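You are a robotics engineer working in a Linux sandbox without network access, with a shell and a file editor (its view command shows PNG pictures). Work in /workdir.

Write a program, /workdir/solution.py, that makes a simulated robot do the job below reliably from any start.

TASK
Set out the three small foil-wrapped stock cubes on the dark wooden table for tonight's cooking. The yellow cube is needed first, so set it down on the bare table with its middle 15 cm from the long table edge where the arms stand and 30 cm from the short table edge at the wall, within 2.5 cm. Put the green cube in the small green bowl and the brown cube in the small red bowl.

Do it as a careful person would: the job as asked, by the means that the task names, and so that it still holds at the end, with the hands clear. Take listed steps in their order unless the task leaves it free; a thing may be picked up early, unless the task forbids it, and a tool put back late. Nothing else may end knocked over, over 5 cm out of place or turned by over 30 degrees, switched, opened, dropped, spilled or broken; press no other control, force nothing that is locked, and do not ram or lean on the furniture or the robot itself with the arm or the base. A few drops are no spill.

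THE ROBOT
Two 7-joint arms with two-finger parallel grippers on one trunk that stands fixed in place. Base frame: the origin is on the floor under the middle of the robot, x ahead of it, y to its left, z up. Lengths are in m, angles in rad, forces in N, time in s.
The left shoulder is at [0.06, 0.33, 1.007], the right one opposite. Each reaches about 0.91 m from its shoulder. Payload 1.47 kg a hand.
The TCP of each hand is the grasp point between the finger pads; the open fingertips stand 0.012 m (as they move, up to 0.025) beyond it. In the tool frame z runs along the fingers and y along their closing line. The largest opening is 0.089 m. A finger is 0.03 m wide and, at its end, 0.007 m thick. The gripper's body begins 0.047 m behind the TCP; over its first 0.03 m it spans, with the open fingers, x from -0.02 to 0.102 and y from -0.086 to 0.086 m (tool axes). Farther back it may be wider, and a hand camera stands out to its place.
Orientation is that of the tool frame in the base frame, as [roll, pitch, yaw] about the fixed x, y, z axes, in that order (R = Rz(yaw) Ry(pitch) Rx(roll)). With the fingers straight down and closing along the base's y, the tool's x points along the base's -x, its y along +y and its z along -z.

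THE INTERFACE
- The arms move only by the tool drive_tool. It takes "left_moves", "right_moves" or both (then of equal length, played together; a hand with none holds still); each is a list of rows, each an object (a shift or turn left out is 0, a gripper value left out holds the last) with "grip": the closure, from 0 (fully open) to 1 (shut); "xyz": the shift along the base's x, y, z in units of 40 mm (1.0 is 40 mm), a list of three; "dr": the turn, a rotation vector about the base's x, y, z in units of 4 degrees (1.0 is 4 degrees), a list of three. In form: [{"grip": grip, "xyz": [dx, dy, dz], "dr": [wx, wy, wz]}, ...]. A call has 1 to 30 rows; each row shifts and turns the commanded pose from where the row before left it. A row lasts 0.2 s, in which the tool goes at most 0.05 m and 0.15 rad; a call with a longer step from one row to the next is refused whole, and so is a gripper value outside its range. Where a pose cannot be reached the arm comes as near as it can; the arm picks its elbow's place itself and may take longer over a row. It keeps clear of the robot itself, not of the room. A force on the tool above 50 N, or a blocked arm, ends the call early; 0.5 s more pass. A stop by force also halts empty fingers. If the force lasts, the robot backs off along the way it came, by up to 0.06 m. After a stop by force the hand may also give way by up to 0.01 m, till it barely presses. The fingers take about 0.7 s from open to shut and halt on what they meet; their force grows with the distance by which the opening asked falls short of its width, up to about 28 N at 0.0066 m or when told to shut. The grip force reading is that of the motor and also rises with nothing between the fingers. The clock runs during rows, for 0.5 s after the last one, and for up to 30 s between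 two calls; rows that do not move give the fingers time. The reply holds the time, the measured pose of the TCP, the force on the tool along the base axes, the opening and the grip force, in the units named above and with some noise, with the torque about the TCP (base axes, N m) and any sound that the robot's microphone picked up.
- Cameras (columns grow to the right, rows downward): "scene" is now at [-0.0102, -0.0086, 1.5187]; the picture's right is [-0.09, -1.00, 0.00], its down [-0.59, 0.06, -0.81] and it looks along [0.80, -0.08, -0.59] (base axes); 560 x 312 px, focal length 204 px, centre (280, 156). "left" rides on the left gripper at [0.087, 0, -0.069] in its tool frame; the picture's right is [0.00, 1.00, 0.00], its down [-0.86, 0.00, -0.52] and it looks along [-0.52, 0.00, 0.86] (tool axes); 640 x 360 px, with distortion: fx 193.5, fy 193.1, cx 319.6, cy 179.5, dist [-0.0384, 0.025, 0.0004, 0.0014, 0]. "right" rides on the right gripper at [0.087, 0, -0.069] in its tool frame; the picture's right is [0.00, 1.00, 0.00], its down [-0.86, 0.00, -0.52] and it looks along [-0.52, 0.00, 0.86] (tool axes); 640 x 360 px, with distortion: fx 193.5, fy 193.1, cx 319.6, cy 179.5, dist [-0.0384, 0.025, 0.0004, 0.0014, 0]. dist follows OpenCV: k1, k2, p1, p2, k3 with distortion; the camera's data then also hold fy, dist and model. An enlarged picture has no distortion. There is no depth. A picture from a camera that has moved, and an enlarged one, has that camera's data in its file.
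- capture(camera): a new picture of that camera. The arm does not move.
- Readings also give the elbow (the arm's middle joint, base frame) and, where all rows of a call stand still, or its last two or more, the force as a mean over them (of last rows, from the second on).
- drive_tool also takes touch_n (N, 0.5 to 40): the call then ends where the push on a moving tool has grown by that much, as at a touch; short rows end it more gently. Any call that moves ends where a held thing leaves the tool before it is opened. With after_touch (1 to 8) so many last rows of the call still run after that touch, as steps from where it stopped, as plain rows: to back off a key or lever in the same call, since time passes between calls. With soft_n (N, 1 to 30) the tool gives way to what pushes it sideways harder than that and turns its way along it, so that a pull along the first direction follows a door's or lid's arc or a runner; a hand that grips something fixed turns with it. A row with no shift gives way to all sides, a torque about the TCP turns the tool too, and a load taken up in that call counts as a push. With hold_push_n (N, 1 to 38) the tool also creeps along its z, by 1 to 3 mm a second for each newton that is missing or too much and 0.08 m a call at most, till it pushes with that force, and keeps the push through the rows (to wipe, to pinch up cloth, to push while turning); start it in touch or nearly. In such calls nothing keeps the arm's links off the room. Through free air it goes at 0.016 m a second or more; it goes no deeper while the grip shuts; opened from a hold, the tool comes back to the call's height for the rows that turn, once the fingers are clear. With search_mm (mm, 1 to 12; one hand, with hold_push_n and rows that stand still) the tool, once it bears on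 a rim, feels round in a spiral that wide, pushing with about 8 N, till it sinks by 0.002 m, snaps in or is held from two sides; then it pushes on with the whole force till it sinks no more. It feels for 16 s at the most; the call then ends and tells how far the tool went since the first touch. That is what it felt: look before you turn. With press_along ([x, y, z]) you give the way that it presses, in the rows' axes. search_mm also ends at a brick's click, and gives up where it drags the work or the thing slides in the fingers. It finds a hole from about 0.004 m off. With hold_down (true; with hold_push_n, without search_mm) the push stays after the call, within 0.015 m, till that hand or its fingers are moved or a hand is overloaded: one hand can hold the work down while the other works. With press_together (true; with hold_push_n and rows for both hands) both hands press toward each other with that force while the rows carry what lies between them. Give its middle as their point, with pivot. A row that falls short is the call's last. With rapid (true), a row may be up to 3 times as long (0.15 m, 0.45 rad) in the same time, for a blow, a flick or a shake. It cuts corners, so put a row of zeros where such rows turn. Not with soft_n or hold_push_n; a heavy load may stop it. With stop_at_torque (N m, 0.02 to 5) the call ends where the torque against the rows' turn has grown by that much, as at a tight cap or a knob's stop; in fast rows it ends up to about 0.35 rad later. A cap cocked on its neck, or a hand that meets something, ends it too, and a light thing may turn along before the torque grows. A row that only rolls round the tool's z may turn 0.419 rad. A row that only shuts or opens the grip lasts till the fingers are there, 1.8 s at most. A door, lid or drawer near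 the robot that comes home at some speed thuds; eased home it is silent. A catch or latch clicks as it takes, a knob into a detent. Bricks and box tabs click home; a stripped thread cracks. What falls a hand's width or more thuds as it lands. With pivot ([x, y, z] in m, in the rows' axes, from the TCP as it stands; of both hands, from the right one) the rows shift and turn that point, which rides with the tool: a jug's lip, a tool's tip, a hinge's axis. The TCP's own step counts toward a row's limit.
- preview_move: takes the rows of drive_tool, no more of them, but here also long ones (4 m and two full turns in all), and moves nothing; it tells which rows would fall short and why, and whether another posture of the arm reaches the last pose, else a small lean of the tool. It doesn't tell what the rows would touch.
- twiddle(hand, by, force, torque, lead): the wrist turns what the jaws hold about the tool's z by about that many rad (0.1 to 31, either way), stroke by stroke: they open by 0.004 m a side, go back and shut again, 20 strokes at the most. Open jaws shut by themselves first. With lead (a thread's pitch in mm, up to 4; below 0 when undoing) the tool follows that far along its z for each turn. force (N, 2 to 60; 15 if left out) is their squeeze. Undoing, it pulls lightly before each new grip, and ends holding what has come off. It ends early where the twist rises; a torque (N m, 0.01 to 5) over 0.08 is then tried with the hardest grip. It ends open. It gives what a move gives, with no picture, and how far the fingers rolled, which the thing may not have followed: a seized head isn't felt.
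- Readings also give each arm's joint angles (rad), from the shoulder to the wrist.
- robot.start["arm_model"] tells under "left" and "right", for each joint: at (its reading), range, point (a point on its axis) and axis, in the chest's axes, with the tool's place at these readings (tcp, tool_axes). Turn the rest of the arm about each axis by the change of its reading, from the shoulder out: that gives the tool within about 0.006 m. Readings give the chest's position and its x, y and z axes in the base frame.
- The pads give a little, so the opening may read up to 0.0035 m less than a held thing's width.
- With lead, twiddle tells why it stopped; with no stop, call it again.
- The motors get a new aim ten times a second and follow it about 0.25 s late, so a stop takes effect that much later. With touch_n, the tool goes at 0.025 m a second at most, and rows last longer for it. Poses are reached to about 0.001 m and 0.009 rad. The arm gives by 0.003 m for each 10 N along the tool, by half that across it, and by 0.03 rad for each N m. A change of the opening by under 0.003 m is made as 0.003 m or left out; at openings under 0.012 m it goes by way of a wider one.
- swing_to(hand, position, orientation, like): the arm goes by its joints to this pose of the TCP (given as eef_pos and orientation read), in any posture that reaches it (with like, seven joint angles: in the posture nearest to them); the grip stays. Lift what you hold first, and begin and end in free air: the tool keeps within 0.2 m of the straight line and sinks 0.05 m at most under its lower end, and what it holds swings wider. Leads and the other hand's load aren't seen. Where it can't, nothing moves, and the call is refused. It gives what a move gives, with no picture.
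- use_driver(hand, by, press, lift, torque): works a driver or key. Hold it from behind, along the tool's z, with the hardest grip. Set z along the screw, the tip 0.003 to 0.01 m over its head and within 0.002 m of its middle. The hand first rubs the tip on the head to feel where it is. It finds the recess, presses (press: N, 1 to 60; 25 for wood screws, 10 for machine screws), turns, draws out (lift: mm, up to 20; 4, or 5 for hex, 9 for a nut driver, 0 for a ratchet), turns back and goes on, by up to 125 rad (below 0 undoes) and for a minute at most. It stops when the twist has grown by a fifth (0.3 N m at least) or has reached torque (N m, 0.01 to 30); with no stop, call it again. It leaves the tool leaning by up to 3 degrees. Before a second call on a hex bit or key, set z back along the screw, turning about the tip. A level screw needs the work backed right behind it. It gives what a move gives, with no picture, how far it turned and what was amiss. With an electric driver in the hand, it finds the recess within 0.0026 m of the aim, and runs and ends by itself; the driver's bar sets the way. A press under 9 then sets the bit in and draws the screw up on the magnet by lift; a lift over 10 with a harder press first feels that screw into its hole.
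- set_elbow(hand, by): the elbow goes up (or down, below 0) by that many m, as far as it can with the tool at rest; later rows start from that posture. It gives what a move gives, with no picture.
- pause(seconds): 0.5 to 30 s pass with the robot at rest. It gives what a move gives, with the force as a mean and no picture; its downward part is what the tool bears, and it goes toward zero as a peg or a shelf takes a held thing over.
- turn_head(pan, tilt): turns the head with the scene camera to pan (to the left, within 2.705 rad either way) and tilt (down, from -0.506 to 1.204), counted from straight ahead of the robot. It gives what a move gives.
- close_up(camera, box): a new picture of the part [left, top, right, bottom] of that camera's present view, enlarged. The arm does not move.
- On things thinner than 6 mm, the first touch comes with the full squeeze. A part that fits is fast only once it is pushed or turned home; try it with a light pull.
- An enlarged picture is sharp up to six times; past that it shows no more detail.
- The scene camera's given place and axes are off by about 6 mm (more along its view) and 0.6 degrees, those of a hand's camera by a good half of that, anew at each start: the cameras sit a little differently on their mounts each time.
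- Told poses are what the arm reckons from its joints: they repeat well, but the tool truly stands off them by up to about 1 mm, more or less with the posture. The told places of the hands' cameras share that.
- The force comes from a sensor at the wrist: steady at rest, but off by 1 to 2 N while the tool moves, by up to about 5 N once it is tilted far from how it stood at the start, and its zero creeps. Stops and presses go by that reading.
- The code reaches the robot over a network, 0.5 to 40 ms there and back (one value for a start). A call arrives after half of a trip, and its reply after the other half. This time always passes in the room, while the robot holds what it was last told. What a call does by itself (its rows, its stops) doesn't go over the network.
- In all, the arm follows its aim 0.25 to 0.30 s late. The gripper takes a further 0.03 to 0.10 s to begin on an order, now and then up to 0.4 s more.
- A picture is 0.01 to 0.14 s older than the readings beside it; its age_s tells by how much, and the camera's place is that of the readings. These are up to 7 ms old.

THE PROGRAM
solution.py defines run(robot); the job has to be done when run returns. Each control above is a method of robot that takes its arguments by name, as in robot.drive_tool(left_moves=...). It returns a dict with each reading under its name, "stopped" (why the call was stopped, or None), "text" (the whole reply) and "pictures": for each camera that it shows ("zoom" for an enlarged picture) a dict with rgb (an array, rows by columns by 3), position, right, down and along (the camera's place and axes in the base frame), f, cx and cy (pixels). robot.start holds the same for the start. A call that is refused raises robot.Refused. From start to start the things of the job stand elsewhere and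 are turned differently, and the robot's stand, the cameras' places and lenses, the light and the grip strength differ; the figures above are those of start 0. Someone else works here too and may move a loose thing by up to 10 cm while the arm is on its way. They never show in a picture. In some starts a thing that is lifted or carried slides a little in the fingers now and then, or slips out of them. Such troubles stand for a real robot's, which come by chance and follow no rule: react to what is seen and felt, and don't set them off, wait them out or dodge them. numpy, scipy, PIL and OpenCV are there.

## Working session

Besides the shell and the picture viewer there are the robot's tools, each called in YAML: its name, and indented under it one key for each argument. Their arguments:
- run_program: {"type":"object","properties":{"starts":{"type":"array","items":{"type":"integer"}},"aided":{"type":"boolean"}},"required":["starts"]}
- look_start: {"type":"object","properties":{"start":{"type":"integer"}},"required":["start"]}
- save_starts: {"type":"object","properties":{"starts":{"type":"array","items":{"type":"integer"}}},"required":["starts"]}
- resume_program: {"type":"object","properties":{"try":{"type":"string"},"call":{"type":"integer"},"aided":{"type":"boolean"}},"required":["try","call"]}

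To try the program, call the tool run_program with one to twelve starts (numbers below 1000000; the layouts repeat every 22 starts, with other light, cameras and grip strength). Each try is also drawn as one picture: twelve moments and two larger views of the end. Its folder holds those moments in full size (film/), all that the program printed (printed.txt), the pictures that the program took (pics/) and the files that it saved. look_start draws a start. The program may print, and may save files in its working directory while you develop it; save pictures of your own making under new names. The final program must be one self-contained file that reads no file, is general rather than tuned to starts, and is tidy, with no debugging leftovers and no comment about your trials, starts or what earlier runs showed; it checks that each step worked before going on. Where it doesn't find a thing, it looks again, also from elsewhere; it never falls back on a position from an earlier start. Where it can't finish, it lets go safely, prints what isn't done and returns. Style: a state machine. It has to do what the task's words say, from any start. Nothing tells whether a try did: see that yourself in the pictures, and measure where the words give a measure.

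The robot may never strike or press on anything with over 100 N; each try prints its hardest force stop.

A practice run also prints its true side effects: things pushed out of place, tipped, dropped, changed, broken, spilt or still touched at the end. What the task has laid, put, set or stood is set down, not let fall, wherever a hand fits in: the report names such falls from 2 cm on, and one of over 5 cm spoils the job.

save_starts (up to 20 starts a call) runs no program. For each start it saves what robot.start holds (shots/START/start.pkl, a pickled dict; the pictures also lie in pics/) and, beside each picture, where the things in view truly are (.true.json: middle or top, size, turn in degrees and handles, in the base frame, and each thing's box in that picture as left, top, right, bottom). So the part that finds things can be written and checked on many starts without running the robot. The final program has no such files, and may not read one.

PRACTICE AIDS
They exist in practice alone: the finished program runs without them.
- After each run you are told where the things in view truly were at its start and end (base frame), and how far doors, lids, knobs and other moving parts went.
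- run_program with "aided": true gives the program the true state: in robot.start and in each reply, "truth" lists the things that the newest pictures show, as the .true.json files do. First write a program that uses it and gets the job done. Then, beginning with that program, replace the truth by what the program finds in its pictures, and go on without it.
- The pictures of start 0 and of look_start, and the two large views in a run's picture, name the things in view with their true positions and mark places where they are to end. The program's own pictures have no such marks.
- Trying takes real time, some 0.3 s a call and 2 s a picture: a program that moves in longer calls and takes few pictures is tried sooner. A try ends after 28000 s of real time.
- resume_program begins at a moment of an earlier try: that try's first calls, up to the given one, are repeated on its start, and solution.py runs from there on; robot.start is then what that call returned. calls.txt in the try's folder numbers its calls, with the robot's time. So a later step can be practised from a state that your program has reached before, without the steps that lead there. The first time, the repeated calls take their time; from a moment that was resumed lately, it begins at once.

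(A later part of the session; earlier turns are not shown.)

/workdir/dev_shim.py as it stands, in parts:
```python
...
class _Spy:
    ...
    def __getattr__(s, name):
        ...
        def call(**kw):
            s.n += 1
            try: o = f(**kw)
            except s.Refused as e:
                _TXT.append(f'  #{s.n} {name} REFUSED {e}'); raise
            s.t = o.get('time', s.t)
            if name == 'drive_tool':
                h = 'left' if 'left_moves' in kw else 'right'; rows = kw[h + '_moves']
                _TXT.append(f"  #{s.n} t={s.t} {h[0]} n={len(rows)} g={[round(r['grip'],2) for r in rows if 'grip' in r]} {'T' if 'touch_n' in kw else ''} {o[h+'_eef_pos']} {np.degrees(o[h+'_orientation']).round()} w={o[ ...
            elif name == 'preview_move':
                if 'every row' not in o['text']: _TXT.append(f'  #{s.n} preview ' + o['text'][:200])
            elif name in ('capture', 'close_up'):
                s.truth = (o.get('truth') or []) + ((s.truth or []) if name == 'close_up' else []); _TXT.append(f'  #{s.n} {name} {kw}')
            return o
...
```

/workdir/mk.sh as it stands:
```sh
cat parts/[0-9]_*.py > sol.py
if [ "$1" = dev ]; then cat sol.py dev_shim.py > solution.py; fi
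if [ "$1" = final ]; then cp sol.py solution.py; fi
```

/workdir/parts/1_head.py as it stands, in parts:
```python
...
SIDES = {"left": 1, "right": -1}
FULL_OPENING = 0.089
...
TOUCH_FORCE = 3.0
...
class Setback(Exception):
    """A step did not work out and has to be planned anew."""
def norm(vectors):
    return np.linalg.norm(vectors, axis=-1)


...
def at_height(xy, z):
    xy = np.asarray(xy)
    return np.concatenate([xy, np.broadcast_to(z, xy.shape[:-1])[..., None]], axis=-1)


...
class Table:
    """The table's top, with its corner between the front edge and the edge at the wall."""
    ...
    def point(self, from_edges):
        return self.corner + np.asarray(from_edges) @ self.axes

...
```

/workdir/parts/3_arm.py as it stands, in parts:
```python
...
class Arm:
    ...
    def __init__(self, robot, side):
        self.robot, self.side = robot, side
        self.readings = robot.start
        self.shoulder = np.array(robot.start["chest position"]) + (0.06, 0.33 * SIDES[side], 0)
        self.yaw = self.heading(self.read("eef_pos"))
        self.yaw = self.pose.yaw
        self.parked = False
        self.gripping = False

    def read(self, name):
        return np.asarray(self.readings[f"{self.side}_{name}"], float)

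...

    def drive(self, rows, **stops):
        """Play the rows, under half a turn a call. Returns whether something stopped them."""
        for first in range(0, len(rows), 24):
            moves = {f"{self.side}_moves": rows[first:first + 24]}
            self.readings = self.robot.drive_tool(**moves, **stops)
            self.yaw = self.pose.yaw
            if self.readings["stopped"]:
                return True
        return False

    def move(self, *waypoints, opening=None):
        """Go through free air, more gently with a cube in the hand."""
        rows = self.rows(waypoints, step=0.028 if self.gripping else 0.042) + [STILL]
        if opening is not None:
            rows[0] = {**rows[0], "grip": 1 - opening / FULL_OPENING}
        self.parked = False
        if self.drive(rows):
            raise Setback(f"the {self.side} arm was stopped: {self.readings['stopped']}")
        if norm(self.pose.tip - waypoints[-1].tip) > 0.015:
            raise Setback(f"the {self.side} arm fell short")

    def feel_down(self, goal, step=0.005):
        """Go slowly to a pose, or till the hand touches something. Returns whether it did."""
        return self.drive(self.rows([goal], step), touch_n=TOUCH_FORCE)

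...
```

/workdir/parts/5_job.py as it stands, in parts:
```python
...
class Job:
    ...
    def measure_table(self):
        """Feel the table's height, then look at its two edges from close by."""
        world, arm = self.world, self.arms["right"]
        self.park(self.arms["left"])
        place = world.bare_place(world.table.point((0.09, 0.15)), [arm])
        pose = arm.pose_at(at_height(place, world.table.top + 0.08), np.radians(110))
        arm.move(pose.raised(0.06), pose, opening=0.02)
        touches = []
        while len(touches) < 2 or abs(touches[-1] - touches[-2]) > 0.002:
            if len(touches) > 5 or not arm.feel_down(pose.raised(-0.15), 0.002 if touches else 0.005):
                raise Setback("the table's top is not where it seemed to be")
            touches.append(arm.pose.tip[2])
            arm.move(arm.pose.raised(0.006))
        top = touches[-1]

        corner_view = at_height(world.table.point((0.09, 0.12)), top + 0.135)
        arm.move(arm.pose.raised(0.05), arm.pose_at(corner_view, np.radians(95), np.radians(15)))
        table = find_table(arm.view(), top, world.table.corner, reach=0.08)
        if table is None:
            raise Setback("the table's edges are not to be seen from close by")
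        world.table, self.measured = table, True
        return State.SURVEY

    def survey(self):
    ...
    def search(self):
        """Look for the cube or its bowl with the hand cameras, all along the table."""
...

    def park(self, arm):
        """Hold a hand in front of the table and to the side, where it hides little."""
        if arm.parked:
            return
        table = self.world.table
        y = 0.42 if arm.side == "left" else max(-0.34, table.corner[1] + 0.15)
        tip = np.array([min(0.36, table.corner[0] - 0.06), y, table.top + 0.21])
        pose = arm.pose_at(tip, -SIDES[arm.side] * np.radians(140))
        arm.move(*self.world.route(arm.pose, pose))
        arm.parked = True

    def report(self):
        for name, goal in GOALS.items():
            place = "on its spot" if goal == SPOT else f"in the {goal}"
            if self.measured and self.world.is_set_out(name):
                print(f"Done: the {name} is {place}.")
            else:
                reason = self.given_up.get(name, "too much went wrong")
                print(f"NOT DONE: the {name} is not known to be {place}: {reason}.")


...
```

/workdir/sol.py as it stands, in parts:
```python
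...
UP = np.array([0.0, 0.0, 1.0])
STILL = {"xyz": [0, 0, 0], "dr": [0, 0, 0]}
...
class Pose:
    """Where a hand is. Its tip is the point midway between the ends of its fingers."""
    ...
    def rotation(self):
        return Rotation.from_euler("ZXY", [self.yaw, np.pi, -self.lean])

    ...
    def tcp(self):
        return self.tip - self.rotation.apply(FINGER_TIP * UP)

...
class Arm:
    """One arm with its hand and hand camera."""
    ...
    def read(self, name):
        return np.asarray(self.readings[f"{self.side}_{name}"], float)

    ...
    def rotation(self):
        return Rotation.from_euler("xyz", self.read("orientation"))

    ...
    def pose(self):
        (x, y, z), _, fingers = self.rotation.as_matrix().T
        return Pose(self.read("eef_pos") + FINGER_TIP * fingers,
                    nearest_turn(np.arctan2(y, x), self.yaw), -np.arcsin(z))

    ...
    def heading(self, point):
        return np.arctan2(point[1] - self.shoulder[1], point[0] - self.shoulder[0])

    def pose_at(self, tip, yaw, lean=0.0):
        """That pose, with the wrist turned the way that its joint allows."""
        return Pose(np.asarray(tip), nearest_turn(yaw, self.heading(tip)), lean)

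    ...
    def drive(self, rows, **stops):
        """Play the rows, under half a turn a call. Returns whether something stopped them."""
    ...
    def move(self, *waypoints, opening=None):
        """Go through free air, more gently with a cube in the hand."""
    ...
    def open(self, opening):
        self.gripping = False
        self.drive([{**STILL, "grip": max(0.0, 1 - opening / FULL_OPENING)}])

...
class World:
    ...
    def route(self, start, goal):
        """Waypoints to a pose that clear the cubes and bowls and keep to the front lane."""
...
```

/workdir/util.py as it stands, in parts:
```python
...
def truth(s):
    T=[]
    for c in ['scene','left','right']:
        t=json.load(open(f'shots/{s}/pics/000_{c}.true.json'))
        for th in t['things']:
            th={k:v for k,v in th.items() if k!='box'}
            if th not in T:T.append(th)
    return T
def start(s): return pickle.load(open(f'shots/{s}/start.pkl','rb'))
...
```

resume_program:
  try: "009_start10"
  call: 53
  aided: true

```text
start 10: the program ran to its end; ended at 100 s after 12 calls; force stops 0; side effects: none; picture: runs/011_start10/film.png
truly, at the start (base frame, m): chicken stock cube middle [0.467, 0.056, 0.917], turned -126.0 degrees; edge of the table top [0.59, -0.2, 0.91], turned 180.0 degrees; vegetable stock cube middle [0.521, -0.09, 0.917], turned 67.0 degrees; bowl top [0.765, -0.166, 0.916], turned 169.0 degrees; beef stock cube middle [0.479, 0.166, 0.917], turned -83.0 degrees; bowl top [0.62, -0.011, 0.916], turned -169.0 degrees; prep bowl middle [0.62, -0.011, 0.931], turned -169.0 degrees
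truly, at the end (base frame, m): chicken stock cube middle [0.601, -0.199, 0.917], turned -120.0 degrees; edge of the table top [0.59, -0.2, 0.91], turned 180.0 degrees; vegetable stock cube middle [0.765, -0.168, 0.923], turned -149.0 degrees; bowl top [0.765, -0.167, 0.916], turned 170.0 degrees; beef stock cube middle [0.479, 0.166, 0.917], turned -83.0 degrees; bowl top [0.62, -0.011, 0.916], turned -169.0 degrees; ceiling light switch rocker middle [0.29, -0.611, 1.243], turned to 7.0 degrees (shut -7.0, open 7.0); dark roast coffee pod middle [0.74, 0.51, 0.932], turned 180.0 degrees
truly, parts that move: twine drawer slides from 0 (shut) to 98 (open) mm: 0 at the start, 0 to 0 on the way, 0 at the end; ceiling light switch rocker turns from -7 (shut) to 7 (open) degrees: 7 at the start, 7 to 7 on the way, 7 at the end
```

```bash
cd /workdir && cat runs/011*/out.txt
```

```text
start 83.3 [ 0.76 -0.17  0.99] -150 el [ 0.27 -0.22  1.18] q [ 0.64  0.82 -0.85  1.03  0.75  1.27  2.53] 
   84.9 [ 0.59 -0.17  0.99] -143 el [ 0.12 -0.28  1.3 ] q [ 1.41  0.14 -1.22  1.93  0.32  0.92  2.54] 
   86.5 [ 0.57 -0.19  1.01] -109 el [ 0.12 -0.3   1.3 ] q [ 1.27  0.09 -1.15  1.86  0.34  1.14  1.91] 
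   88.0 [ 0.54 -0.21  1.02] -75 el [ 0.13 -0.29  1.29] q [ 1.14  0.13 -1.08  1.74  0.34  1.4   1.31] 
   89.6 [ 0.51 -0.23  1.04] -42 el [ 0.13 -0.3   1.3 ] q [ 1.09  0.09 -1.01  1.69  0.22  1.54  0.78] 
   91.1 [ 0.48 -0.25  1.05] -8 el [ 0.1  -0.33  1.3 ] q [ 1.11 -0.05 -0.93  1.74  0.01  1.58  0.32] 
   92.7 [ 0.45 -0.27  1.07] 26 el [ 0.08 -0.39  1.3 ] q [ 1.24 -0.29 -0.91  1.83 -0.23  1.61 -0.09] 
   94.2 [ 0.43 -0.29  1.08] 59 el [ 0.06 -0.46  1.28] q [ 1.28 -0.53 -0.83  1.92 -0.42  1.67 -0.52] 
   95.8 [ 0.4  -0.31  1.1 ] 93 el [ 0.06 -0.51  1.24] q [ 1.35 -0.78 -0.76  1.98 -0.56  1.78 -0.98] 
ELBOW 97.3 [ 0.4  -0.31  1.1 ] 93 el [-0.01 -0.4   1.29] q [ 0.61 -0.49 -0.37  2.02 -0.22  1.6  -1.35] 
   98.8 [ 0.37 -0.33  1.11] 127 el [-0.02 -0.44  1.27] q [ 0.73 -0.63 -0.46  2.04 -0.28  1.68 -1.9 ] 
   99.8 [ 0.36 -0.34  1.12] 141 el [-0.03 -0.45  1.26] q [ 0.78 -0.68 -0.49  2.03 -0.3   1.72 -2.12] 
```

```bash
cd /workdir && python3 - <<'EOF'
from util import *
E={}
for s in range(22):
    d=start(s); e=[t for t in truth(s) if t['name'].startswith('edge')][0]['top']
    E.setdefault(round(e[1]-0.3,2),[]).append((s,round(d['right_elbow'][1],2),round(d['right_joint angles'][0],1)))
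for k,v in E.items(): print(k,v)
EOF
cat > x1.py <<'EOF'

def run(robot):
    out=open('out.txt','w')
    a=Arm(robot,'right'); l=Arm(robot,'left'); D=np.radians
    l.move(l.pose_at([0.36,0.42,1.12],D(-140)))
    def rep(tag): print(tag,a.readings['time'],a.pose.tip.round(2),round(np.degrees(a.pose.yaw)),'el',a.read('elbow').round(2),'q',a.read('joint angles').round(2),(a.readings['stopped'] or '')[:40],file=out)
    def go(tip,yaw,lean=0):
        a.move(Pose(np.array(tip),D(yaw),D(lean))); rep('go')
    def roll(by):
        n=int(abs(by)/23)+1; z=a.rotation.apply(UP)
        a.yaw+=D(by); a.drive([{'xyz':[0,0,0],'dr':(-z*by/n/4).tolist()}]*n+[STILL]); rep('roll')
    def swing(tip,yaw,lean=0):
        p=Pose(np.array(tip),D(yaw),D(lean)); h=a.heading(p.tip)
        try:
            a.readings=robot.swing_to(hand='right',position=p.tcp.tolist(),orientation=p.rotation.as_euler('xyz').tolist(),like=[h,0.1,0,1.7,0,1.4,h-p.yaw]); a.yaw=p.yaw; rep('swing')
        except robot.Refused as e: print(e,file=out)
    rep('start')
    go([0.40,-0.30,1.0],140)
    roll(-140); roll(-140); roll(140); roll(100)
    swing([0.40,-0.30,1.0],100)
    go([0.5,0.0,0.98],180)
    go([0.6,-0.25,0.98],165)
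    go([0.5,-0.1,0.98],100)
    go([0.7,-0.1,0.98],-140,17)
    go([0.55,-0.15,0.98],-140)
    go([0.55,-0.15,0.98],170)
    go([0.38,-0.30,1.0],95)
    swing([0.55,-0.15,1.0],-140)
    swing([0.55,-0.15,1.0],170)
    go([0.38,-0.30,1.0],140)
    out.close()
EOF
cat sol.py x1.py > solution.py
```

```text
-0.55 [(0, -0.46, 1.2), (1, -0.45, 1.2), (3, -0.42, 1.2), (11, -0.42, 1.1), (15, -0.47, 1.2), (19, -0.46, 1.3)]
-0.45 [(2, -0.31, 0.6), (5, -0.35, 0.8), (6, -0.34, 0.8), (21, -0.34, 0.8)]
-0.5 [(4, -0.44, 1.2), (7, -0.39, 1.1), (8, -0.36, 0.9), (9, -0.38, 1.2), (10, -0.41, 1.1), (12, -0.33, 0.7), (13, -0.38, 1.1), (14, -0.34, 0.7), (16, -0.39, 1.1), (17, -0.39, 1.1), (18, -0.39, 1.1), (20, -0.38, 1.2)]
```

run_program:
  starts: [0]
  aided: true

```text
start 0: the program ran to its end; ended at 60 s after 19 calls; force stops 0; side effects: none; picture: runs/012_start0/film.png
truly, at the start (base frame, m): chicken stock cube middle [0.499, -0.077, 0.917], turned 94.0 degrees; edge of the table top [0.59, -0.25, 0.91], turned 180.0 degrees; vegetable stock cube middle [0.517, -0.262, 0.917], turned -17.0 degrees; bowl top [0.629, -0.009, 0.916], turned -83.0 degrees; beef stock cube middle [0.468, 0.032, 0.917], turned -34.0 degrees; bowl top [0.53, 0.21, 0.916], turned -125.0 degrees; prep bowl middle [0.53, 0.21, 0.931], turned -125.0 degrees; prep bowl middle [0.629, -0.009, 0.931], turned -83.0 degrees
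truly, at the end (base frame, m): chicken stock cube middle [0.499, -0.077, 0.917], turned 94.0 degrees; edge of the table top [0.59, -0.25, 0.91], turned 180.0 degrees; vegetable stock cube middle [0.517, -0.262, 0.917], turned -17.0 degrees; bowl top [0.629, -0.009, 0.916], turned -83.0 degrees; beef stock cube middle [0.468, 0.032, 0.917], turned -34.0 degrees; bowl top [0.53, 0.21, 0.916], turned -125.0 degrees; prep bowl middle [0.53, 0.21, 0.931], turned -125.0 degrees; prep bowl middle [0.629, -0.009, 0.931], turned -83.0 degrees; ceiling light switch rocker middle [0.29, -0.661, 1.243], turned to 7.0 degrees (shut -7.0, open 7.0); dark roast coffee pod middle [0.74, 0.46, 0.932], turned 180.0 degrees; sponge middle [0.77, -0.1, 0.926]
truly, parts that move: ceiling light switch rocker turns from -7 (shut) to 7 (open) degrees: 7 at the start, 7 to 7 on the way, 7 at the end
```

```bash
cd /workdir && cat runs/012_start0/out.txt
```

```text
start 0.0 [ 0.33 -0.22  1.17] 180 el [ 0.03 -0.46  1.27] q [ 1.17 -0.62 -0.44  1.87 -0.26  1.85 -2.4 ] 
go 4.5 [ 0.4 -0.3  1. ] 140 el [ 0.   -0.45  1.27] q [ 0.9  -0.61 -0.64  2.31 -0.35  1.36 -2.01] 
roll 6.7 [ 0.4 -0.3  1. ] 0 el [-0.02 -0.37  1.29] q [ 0.36 -0.48 -0.22  2.31 -0.11  1.3   0.2 ] 
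roll 8.9 [ 0.4 -0.3  1. ] -140 el [-0.02 -0.32  1.29] q [-0.07 -0.47  0.13  2.31  0.06  1.3   2.47] 
roll 11.1 [ 0.4 -0.3  1. ] 0 el [-0.02 -0.38  1.29] q [ 0.39 -0.48 -0.24  2.31 -0.12  1.31  0.2 ] 
roll 12.8 [ 0.4 -0.3  1. ] 100 el [-0.   -0.43  1.28] q [ 0.74 -0.54 -0.52  2.3  -0.27  1.34 -1.4 ] 
swing 13.9 [ 0.4 -0.3  1. ] 100 el [-0.02 -0.39  1.29] q [ 0.46 -0.49 -0.3   2.31 -0.15  1.31 -1.51] 
go 17.1 [0.5  0.   0.98] 180 el [ 0.16 -0.25  1.28] q [ 0.76  0.26 -0.13  1.61  0.04  1.28 -2.52] 
go 19.3 [ 0.6  -0.25  0.98] 165 el [ 0.18 -0.29  1.28] q [ 0.48  0.25 -0.38  1.64  0.09  1.26 -2.8 ] 
go 22.0 [ 0.5  -0.1   0.98] 100 el [ 0.12 -0.29  1.3 ] q [ 0.75  0.07 -0.28  1.85  0.02  1.22 -1.28] 
go 30.6 [ 0.7  -0.1   0.98] -140 el [ 0.22 -0.2   1.22] q [ 0.88  0.62 -0.83  1.35  0.65  1.13  2.43] 
go 32.1 [ 0.55 -0.15  0.98] -140 el [ 0.13 -0.24  1.28] q [ 1.28  0.28 -1.05  1.74  0.25  1.27  2.62] 
go 42.7 [ 0.55 -0.15  0.98] 170 el [ 0.14 -0.28  1.29] q [ 0.76  0.17 -0.45  1.74  0.08  1.25 -2.67] 
go 45.6 [ 0.38 -0.3   1.  ] 95 el [-0.03 -0.41  1.28] q [ 0.56 -0.58 -0.37  2.36 -0.21  1.34 -1.36] 
swing 51.0 [ 0.55 -0.15  1.  ] -140 el [ 0.15 -0.29  1.29] q [ 0.44  0.15 -0.1   1.7   0.02  1.3   2.79] 
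swing 57.8 [ 0.55 -0.15  1.  ] 170 el [ 0.15 -0.3   1.29] q [ 0.24  0.15  0.12  1.7  -0.02  1.3  -2.6 ] 
go 59.9 [ 0.38 -0.3   1.  ] 140 el [-0.05 -0.34  1.28] q [ 0.1  -0.54 -0.    2.37 -0.    1.31 -2.35] 
```

```bash
cd /workdir && python3 - <<'EOF'
s=open('parts/3_arm.py').read()
s=s.replace('''        self.gripping = False

    def read''','''        self.gripping = False
        self.elbow_limit = -np.inf      # the least y for the elbow

    def read''')
a=s.index('    def drive('); b=s.index('    def feel_down')
s=s[:a]+'''    def drive(self, rows, **stops):
        """Play up to 30 rows that make under half a turn. Returns why they stopped, or None."""
        self.readings = self.robot.drive_tool(**{f"{self.side}_moves": rows}, **stops)
        self.yaw = self.pose.yaw
        return self.readings["stopped"]

    def move(self, *waypoints, opening=None):
        """Go through free air, more gently with a cube in the hand, and mind the elbow."""
        rows = self.rows(waypoints, step=0.028 if self.gripping else 0.042) + [STILL]
        if opening is not None:
            rows[0] = {**rows[0], "grip": 1 - opening / FULL_OPENING}
        self.parked = False
        for part in np.array_split(np.array(rows), len(rows) // 17 + 1):
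            stopped = self.drive(list(part))
            if self.read("elbow")[1] < self.elbow_limit:
                self.readings = self.robot.set_elbow(hand=self.side, by=0.2)
            if stopped:
                raise Setback(stopped)
        if norm(self.pose.tip - waypoints[-1].tip) > 0.015:
            raise Setback(f"the {self.side} arm fell short")

'''+s[b:]
s=s.replace("        return self.drive(self.rows([goal], step), touch_n=TOUCH_FORCE)","        return bool(self.drive(self.rows([goal], step)[:30], touch_n=TOUCH_FORCE))")
open('parts/3_arm.py','w').write(s)
j=open('parts/5_job.py').read()
a=j.index('    def park('); b=j.index('    def report')
j=j[:a]+'''    def park(self, arm):
        """Hold a hand to the side, where it hides little of the table.

        The right arm stays stretched, since folding it would swing its elbow to the wall.
        """
        if arm.parked:
            return
        table, sign = self.world.table, -SIDES[arm.side]
        if arm.side == "right":
            tip = at_height(table.point((0.06, 0.10)), table.top + 0.11)
        else:
            tip = np.array([0.36, 0.42, table.top + 0.21])
        turn = sign * np.clip(sign * (arm.pose.yaw - arm.heading(tip)), -2.5, 2.5)
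        arm.move(*self.world.route(arm.pose, Pose(tip, arm.heading(tip) + turn)))
        arm.parked = True

'''+j[b:]
j=j.replace('''        table, sign = self.world.table, -SIDES[arm.side]
''','''        table = self.world.table
''').replace("turn = sign * np.clip(sign * (arm.pose.yaw - arm.heading(tip)), -2.5, 2.5)","turn = np.clip(arm.pose.yaw - arm.heading(tip), -2.5, 2.5)")
j=j.replace('''        world.table, self.measured = table, True
''','''        world.table, self.measured = table, True
        arm.elbow_limit = table.corner[1] + 0.05
''')
open('parts/5_job.py','w').write(j)
d=open('dev_shim.py').read()
d=d.replace('''F={o[h+'_ft_force']} ''','''F={o[h+'_ft_force']} el={o[h+'_elbow'][1]:.2f} ''')
d=d.replace('''            elif name == 'preview_move':''','''            elif name == 'set_elbow':
                _TXT.append(f"  #{s.n} ELBOW {o['right_elbow']}")
            elif name == 'preview_move':''')
open('dev_shim.py','w').write(d)
EOF
cat > sm.py <<'EOF'
import sys,glob,re,numpy as np
AB=dict(FIND_TABLE='F',MEASURE_TABLE='M',SURVEY='V',CHOOSE='',SEARCH='Search',APPROACH='A',GRASP='G',CARRY='C',SET_DOWN='S',CHECK='K',RECOVER='R!',STOP='.')
for f in sorted(glob.glob(f'runs/{sys.argv[1]}*/trace.txt'),key=lambda f:(f[5:8],int(re.search(r'start(\d+)',f)[1]))):
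    L=open(f).read().splitlines(); seq='';el=[];edge=None;notes=[];leans=[]
    for l in L:
        w=l.split()
        if not l.startswith(' '):
            seq+=(' '+w[1][0]+w[3][0]+('*' if w[4]!='None' else '')+':' if w[0]=='APPROACH' else '')+AB[w[0]]
        elif 'look_near' in l: seq+="'"
        elif 'SETBACK' in l or 'REFUSED' in l or 'preview' in l: notes.append(l.strip()[:170])
        elif 'ELBOW' in l: seq+='e'
        elif 'Table(' in l: edge=float(re.search(r'corner=array\(\[ *([-\d.]+), *([-\d.]+)',l)[2])
        elif 'option' in l: leans.append(f"{w[w.index('yaw')+1]}/{w[w.index('lean')+1]}")
        m=re.search(r' r n=.*el=([-\d.]+)',l)
        if m: el.append(float(m[1]))
    print(f.split('/')[1],seq,'| elbow',round(min(el)-edge,2) if el and edge else '', ' '.join(leans) if len(sys.argv)>2 else '')
    for n in notes[:6]: print('     ',n)
EOF
python3 sm.py 009 | cut -c1-120 | grep -v blocked | grep -v SETBACK; sh mk.sh dev
```

```text
Traceback (most recent call last):
  File "/workdir/sm.py", line 12, in <module>
    elif 'Table(' in l: edge=float(re.search(r'corner=array\(\[ *([-\d.]+), *([-\d.]+)',l)[2])
                                   ~~~~~~~~~~~~~~~~~~~~~~~~~~~~~~~~~~~~~~~~~~~~~~~~~~~~~~~^^^
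TypeError: 'NoneType' object is not subscriptable
```

run_program:
  starts: [10,17,105,109,112,115,131,151]
  aided: true

```text
start 10: the program ran to its end; ended at 109 s after 80 calls; force stops 0; side effects: none; picture: runs/013_start10/film.png
truly, at the start (base frame, m): chicken stock cube middle [0.467, 0.056, 0.917], turned -126.0 degrees; edge of the table top [0.59, -0.2, 0.91], turned 180.0 degrees; vegetable stock cube middle [0.521, -0.09, 0.917], turned 67.0 degrees; bowl top [0.765, -0.166, 0.916], turned 169.0 degrees; beef stock cube middle [0.479, 0.166, 0.917], turned -83.0 degrees; bowl top [0.62, -0.011, 0.916], turned -169.0 degrees; prep bowl middle [0.62, -0.011, 0.931], turned -169.0 degrees
truly, at the end (base frame, m): chicken stock cube middle [0.6, -0.199, 0.917], turned -120.0 degrees; edge of the table top [0.59, -0.2, 0.91], turned 180.0 degrees; vegetable stock cube middle [0.763, -0.167, 0.923], turned 164.0 degrees; bowl top [0.764, -0.167, 0.916], turned 169.0 degrees; beef stock cube middle [0.623, -0.013, 0.923], turned -89.0 degrees; bowl top [0.621, -0.012, 0.916], turned -168.0 degrees; orange half middle [0.85, -0.413, 0.932], turned -180.0 degrees; orange half middle [0.85, -0.348, 0.932], turned -180.0 degrees; fruit plate middle [0.85, -0.38, 0.918], turned -154.0 degrees; prep bowl middle [0.764, -0.167, 0.931], turned 169.0 degrees; prep bowl middle [0.621, -0.012, 0.931], turned -168.0 degrees; dark roast coffee pod middle [0.74, 0.51, 0.932], turned 180.0 degrees
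truly, parts that move: twine drawer slides from 0 (shut) to 98 (open) mm: 0 at the start, 0 to 0 on the way, 0 at the end
Done: the yellow cube is on its spot.
Done: the green cube is in the green bowl.
Done: the brown cube is in the red bowl.

start 17: the program ran to its end; ended at 113 s after 78 calls; force stops 0; side effects: none; picture: runs/013_start17/film.png
truly, at the start (base frame, m): chicken stock cube middle [0.639, 0.125, 0.917], turned 122.0 degrees; edge of the table top [0.64, -0.2, 0.91], turned 180.0 degrees; vegetable stock cube middle [0.535, -0.039, 0.917], turned -56.0 degrees; bowl top [0.685, -0.08, 0.916], turned 113.0 degrees; beef stock cube middle [0.564, 0.184, 0.917], turned -116.0 degrees; bowl top [0.726, 0.069, 0.916], turned -81.0 degrees; prep bowl middle [0.685, -0.08, 0.931], turned 113.0 degrees
truly, at the end (base frame, m): chicken stock cube middle [0.644, -0.204, 0.917], turned 120.0 degrees; edge of the table top [0.64, -0.2, 0.91], turned 180.0 degrees; vegetable stock cube middle [0.689, -0.086, 0.923], turned -119.0 degrees; bowl top [0.686, -0.082, 0.916], turned 115.0 degrees; beef stock cube middle [0.724, 0.066, 0.923], turned -179.0 degrees; bowl top [0.726, 0.069, 0.916], turned -81.0 degrees; orange half middle [0.9, -0.413, 0.932], turned -180.0 degrees; prep bowl middle [0.686, -0.082, 0.931], turned 115.0 degrees; fruit plate middle [0.9, -0.38, 0.918], turned -154.0 degrees; orange half middle [0.9, -0.348, 0.932], turned -180.0 degrees
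truly, parts that move: twine drawer slides from 0 (shut) to 98 (open) mm: 0 at the start, 0 to 0 on the way, 0 at the end
Done: the yellow cube is on its spot.
Done: the green cube is in the green bowl.
Done: the brown cube is in the red bowl.

start 105: the program ran to its end; ended at 119 s after 84 calls; force stops 0; side effects: none; picture: runs/013_start105/film.png
truly, at the start (base frame, m): chicken stock cube middle [0.639, 0.125, 0.917], turned 122.0 degrees; edge of the table top [0.64, -0.2, 0.91], turned -180.0 degrees; vegetable stock cube middle [0.535, -0.039, 0.917], turned -56.0 degrees; bowl top [0.685, -0.08, 0.916], turned 113.0 degrees; beef stock cube middle [0.564, 0.184, 0.917], turned -116.0 degrees; bowl top [0.726, 0.069, 0.916], turned -81.0 degrees; prep bowl middle [0.685, -0.08, 0.931], turned 113.0 degrees
truly, at the end (base frame, m): chicken stock cube middle [0.646, -0.198, 0.917], turned 120.0 degrees; edge of the table top [0.64, -0.2, 0.91], turned -180.0 degrees; vegetable stock cube middle [0.685, -0.085, 0.923], turned -120.0 degrees; bowl top [0.686, -0.083, 0.916], turned 114.0 degrees; beef stock cube middle [0.72, 0.069, 0.923], turned 180.0 degrees; bowl top [0.726, 0.069, 0.916], turned -81.0 degrees; prep bowl middle [0.686, -0.083, 0.931], turned 114.0 degrees; orange half middle [0.9, -0.413, 0.932], turned -180.0 degrees; orange half middle [0.9, -0.347, 0.932], turned -180.0 degrees; fruit plate middle [0.9, -0.38, 0.918], turned -154.0 degrees
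Done: the yellow cube is on its spot.
Done: the green cube is in the green bowl.
Done: the brown cube is in the red bowl.

start 109: the program ran to its end; ended at 106 s after 79 calls; force stops 0; side effects: none; picture: runs/013_start109/film.png
truly, at the start (base frame, m): chicken stock cube middle [0.501, 0.068, 0.917], turned -20.0 degrees; edge of the table top [0.59, -0.15, 0.91], turned 180.0 degrees; vegetable stock cube middle [0.494, -0.002, 0.917], turned -75.0 degrees; bowl top [0.629, 0.117, 0.916], turned 38.0 degrees; beef stock cube middle [0.575, 0.207, 0.917], turned -174.0 degrees; bowl top [0.621, 0.344, 0.916], turned 175.0 degrees; prep bowl middle [0.629, 0.117, 0.931], turned 38.0 degrees
truly, at the end (base frame, m): chicken stock cube middle [0.601, -0.152, 0.917], turned -15.0 degrees; edge of the table top [0.59, -0.15, 0.91], turned 180.0 degrees; vegetable stock cube middle [0.634, 0.109, 0.923], turned -73.0 degrees; bowl top [0.631, 0.114, 0.916], turned 41.0 degrees; beef stock cube middle [0.628, 0.342, 0.923], turned 180.0 degrees; bowl top [0.622, 0.343, 0.916], turned 175.0 degrees; prep bowl middle [0.622, 0.343, 0.931], turned 175.0 degrees; orange half middle [0.85, -0.363, 0.932], turned -180.0 degrees; orange half middle [0.85, -0.298, 0.932], turned -180.0 degrees; fruit plate middle [0.85, -0.33, 0.918], turned -154.0 degrees
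Done: the yellow cube is on its spot.
Done: the green cube is in the green bowl.
Done: the brown cube is in the red bowl.

start 112: the program ran to its end; ended at 105 s after 82 calls; force stops 0; side effects: none; picture: runs/013_start112/film.png
truly, at the start (base frame, m): chicken stock cube middle [0.464, 0.128, 0.917], turned 71.0 degrees; edge of the table top [0.59, -0.15, 0.91], turned 180.0 degrees; vegetable stock cube middle [0.478, -0.081, 0.917], turned -105.0 degrees; bowl top [0.624, -0.017, 0.916], turned -88.0 degrees; beef stock cube middle [0.583, 0.186, 0.917], turned -74.0 degrees; bowl top [0.573, 0.392, 0.916], turned -21.0 degrees; prep bowl middle [0.573, 0.392, 0.931], turned -21.0 degrees
truly, at the end (base frame, m): chicken stock cube middle [0.594, -0.148, 0.917], turned 75.0 degrees; edge of the table top [0.59, -0.15, 0.91], turned 180.0 degrees; bowl top [0.621, -0.011, 0.916], turned -84.0 degrees; beef stock cube middle [0.569, 0.386, 0.923], turned -78.0 degrees; bowl top [0.571, 0.387, 0.916], turned -24.0 degrees; prep bowl middle [0.571, 0.387, 0.931], turned -24.0 degrees; orange half middle [0.85, -0.363, 0.932], turned -180.0 degrees; orange half middle [0.85, -0.298, 0.932], turned -180.0 degrees; fruit plate middle [0.85, -0.33, 0.918], turned -154.0 degrees; prep bowl middle [0.621, -0.011, 0.931], turned -84.0 degrees; sponge middle [0.77, 0.0, 0.926]
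truly, parts that move: ceiling light switch rocker turns from -7 (shut) to 7 (open) degrees: 7 at the start, 7 to 7 on the way, 7 at the end
Done: the yellow cube is on its spot.
Done: the green cube is in the green bowl.
Done: the brown cube is in the red bowl.

start 115: the program ran to its end; ended at 109 s after 81 calls; force stops 0; side effects: none; picture: runs/013_start115/film.png
truly, at the start (base frame, m): chicken stock cube middle [0.605, 0.06, 0.917], turned -48.0 degrees; edge of the table top [0.59, -0.15, 0.91], turned -180.0 degrees; vegetable stock cube middle [0.573, -0.052, 0.917], turned -5.0 degrees; bowl top [0.662, -0.057, 0.916], turned -72.0 degrees; beef stock cube middle [0.601, 0.222, 0.917], turned -92.0 degrees; bowl top [0.501, 0.315, 0.916], turned -6.0 degrees; prep bowl middle [0.501, 0.315, 0.931], turned -6.0 degrees; prep bowl middle [0.662, -0.057, 0.931], turned -72.0 degrees
truly, at the end (base frame, m): chicken stock cube middle [0.599, -0.147, 0.917], turned -105.0 degrees; edge of the table top [0.59, -0.15, 0.91], turned -180.0 degrees; vegetable stock cube middle [0.657, -0.057, 0.923], turned -2.0 degrees; bowl top [0.661, -0.057, 0.916], turned -73.0 degrees; beef stock cube middle [0.501, 0.31, 0.923], turned -90.0 degrees; bowl top [0.501, 0.315, 0.916], turned -6.0 degrees; prep bowl middle [0.501, 0.315, 0.931], turned -6.0 degrees; prep bowl middle [0.661, -0.057, 0.931], turned -73.0 degrees; orange half middle [0.85, -0.363, 0.932], turned -180.0 degrees; orange half middle [0.85, -0.297, 0.932], turned -180.0 degrees; fruit plate middle [0.85, -0.33, 0.918], turned -154.0 degrees
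Done: the yellow cube is on its spot.
Done: the green cube is in the green bowl.
Done: the brown cube is in the red bowl.

start 131: the program ran to its end; ended at 102 s after 79 calls; force stops 0; side effects: none; picture: runs/013_start131/film.png
truly, at the start (base frame, m): chicken stock cube middle [0.501, 0.068, 0.917], turned -20.0 degrees; edge of the table top [0.59, -0.15, 0.91], turned 180.0 degrees; vegetable stock cube middle [0.494, -0.002, 0.917], turned -75.0 degrees; bowl top [0.629, 0.117, 0.916], turned 38.0 degrees; beef stock cube middle [0.575, 0.207, 0.917], turned -174.0 degrees; bowl top [0.621, 0.344, 0.916], turned 175.0 degrees; prep bowl middle [0.629, 0.117, 0.931], turned 38.0 degrees; prep bowl middle [0.621, 0.344, 0.931], turned 175.0 degrees
truly, at the end (base frame, m): chicken stock cube middle [0.601, -0.148, 0.917], turned -15.0 degrees; edge of the table top [0.59, -0.15, 0.91], turned 180.0 degrees; vegetable stock cube middle [0.629, 0.111, 0.923], turned -75.0 degrees; bowl top [0.629, 0.117, 0.916], turned 38.0 degrees; beef stock cube middle [0.626, 0.337, 0.923], turned 178.0 degrees; bowl top [0.623, 0.34, 0.916], turned 172.0 degrees; prep bowl middle [0.623, 0.34, 0.931], turned 172.0 degrees; orange half middle [0.85, -0.363, 0.932], turned -180.0 degrees; orange half middle [0.85, -0.298, 0.932], turned -180.0 degrees; fruit plate middle [0.85, -0.33, 0.918], turned -154.0 degrees; sponge middle [0.77, 0.0, 0.926]
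truly, parts that move: twine drawer slides from 0 (shut) to 98 (open) mm: 0 at the start, 0 to 0 on the way, 0 at the end
Done: the yellow cube is on its spot.
Done: the green cube is in the green bowl.
Done: the brown cube is in the red bowl.

start 151: the program ran to its end; ended at 326 s after 247 calls; force stops 0; side effects: none; picture: runs/013_start151/film.png
truly, at the start (base frame, m): chicken stock cube middle [0.564, -0.095, 0.917], turned 80.0 degrees; edge of the table top [0.64, -0.25, 0.91], turned 180.0 degrees; vegetable stock cube middle [0.52, -0.184, 0.917], turned 122.0 degrees; bowl top [0.669, -0.104, 0.916], turned -4.0 degrees; beef stock cube middle [0.561, 0.006, 0.917], turned -75.0 degrees; prep bowl middle [0.669, -0.104, 0.931], turned -4.0 degrees
truly, at the end (base frame, m): chicken stock cube middle [0.651, -0.253, 0.917], turned 75.0 degrees; edge of the table top [0.64, -0.25, 0.91], turned 180.0 degrees; vegetable stock cube middle [0.663, -0.102, 0.923], turned 136.0 degrees; bowl top [0.667, -0.104, 0.916], turned -2.0 degrees; beef stock cube middle [0.734, 0.057, 0.923], turned 180.0 degrees; bowl top [0.736, 0.056, 0.916], turned -80.0 degrees; orange half middle [0.9, -0.463, 0.932], turned -180.0 degrees; fruit plate middle [0.9, -0.43, 0.918], turned -154.0 degrees; orange half middle [0.9, -0.398, 0.932], turned -180.0 degrees; prep bowl middle [0.667, -0.104, 0.931], turned -2.0 degrees
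CARRY: the place for the brown cube can't be pinned down
CARRY: the place for the brown cube can't be pinned down
CARRY: the place for the brown cube can't be pinned down
CARRY: the place for the brown cube can't be pinned down
Done: the yellow cube is on its spot.
Done: the green cube is in the green bowl.
Done: the brown cube is in the red bowl.
```

```bash
cd /workdir && python3 sm.py 013 v
```

```text
013_start10 FMV yr:A'GC'SK' gr:A'GC'SK' bl:A'GC'SK'V. | elbow 0.15 54/0 60/0 68/0 165/17 -84/0 -90/0
013_start17 FMV yr:A'GC'SK' gr:A'GC'SK' bl:A'GC'SK'V. | elbow 0.18 32/-22 30/0 -56/0 -120/10 -118/0 -180/17
013_start105 FMV yr:A'GC'SK' gr:A'GC'SK' bl:A'GC'''SK'V. | elbow 0.19 32/-22 30/0 -58/0 -120/10 -116/0 -180/17
013_start109 FMV yr:A'GC'SK' gl:A'GC'SK' bl:A'GC'SK'V. | elbow 0.11 70/0 75/0 -76/0 -75/0 6/0 0/0
013_start112 FMV yr:A'GC'SK' gr:A'GC'SK' yr:A' bl:A'GC'SK'V. | elbow 0.1 70/0 75/0 74/0 75/0 75/0 -74/0 -75/0
013_start115 FMV yl:A'GC'SK' gr:A'GC'SK' bl:A'GC'SK'V. | elbow 0.1 -138/0 -195/17 176/0 180/10 -94/0 -90/0
013_start131 FMV yr:A'GC'SK' gl:A'GC'SK' bl:A'GC'SK'V. | elbow 0.11 70/0 75/0 -74/0 -75/0 6/0 0/0
013_start151 FMV yr:A'GC'SK' gr:A'GC'SK' yr:A' bl:A'GC''''''''R!C'SK' bl:A'GC''''''''R!C'SK' bl:A'GC''''''''R!C'SK' bl:A'GC''''''''R!C'SK' bl:A'GC'''SK'V. | elbow 0.25 80/0 75/0 122/0 135/10 135/10 -76/0 -180/17 -180/0 -180/0 -180/17 -180/0 -180/0 -180/17 -180/0 -180/0 -180/17 -180/0 -180/0 -180/17
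      SETBACK the place for the brown cube can't be pinned down
      SETBACK the place for the brown cube can't be pinned down
      SETBACK the place for the brown cube can't be pinned down
      SETBACK the place for the brown cube can't be pinned down
```

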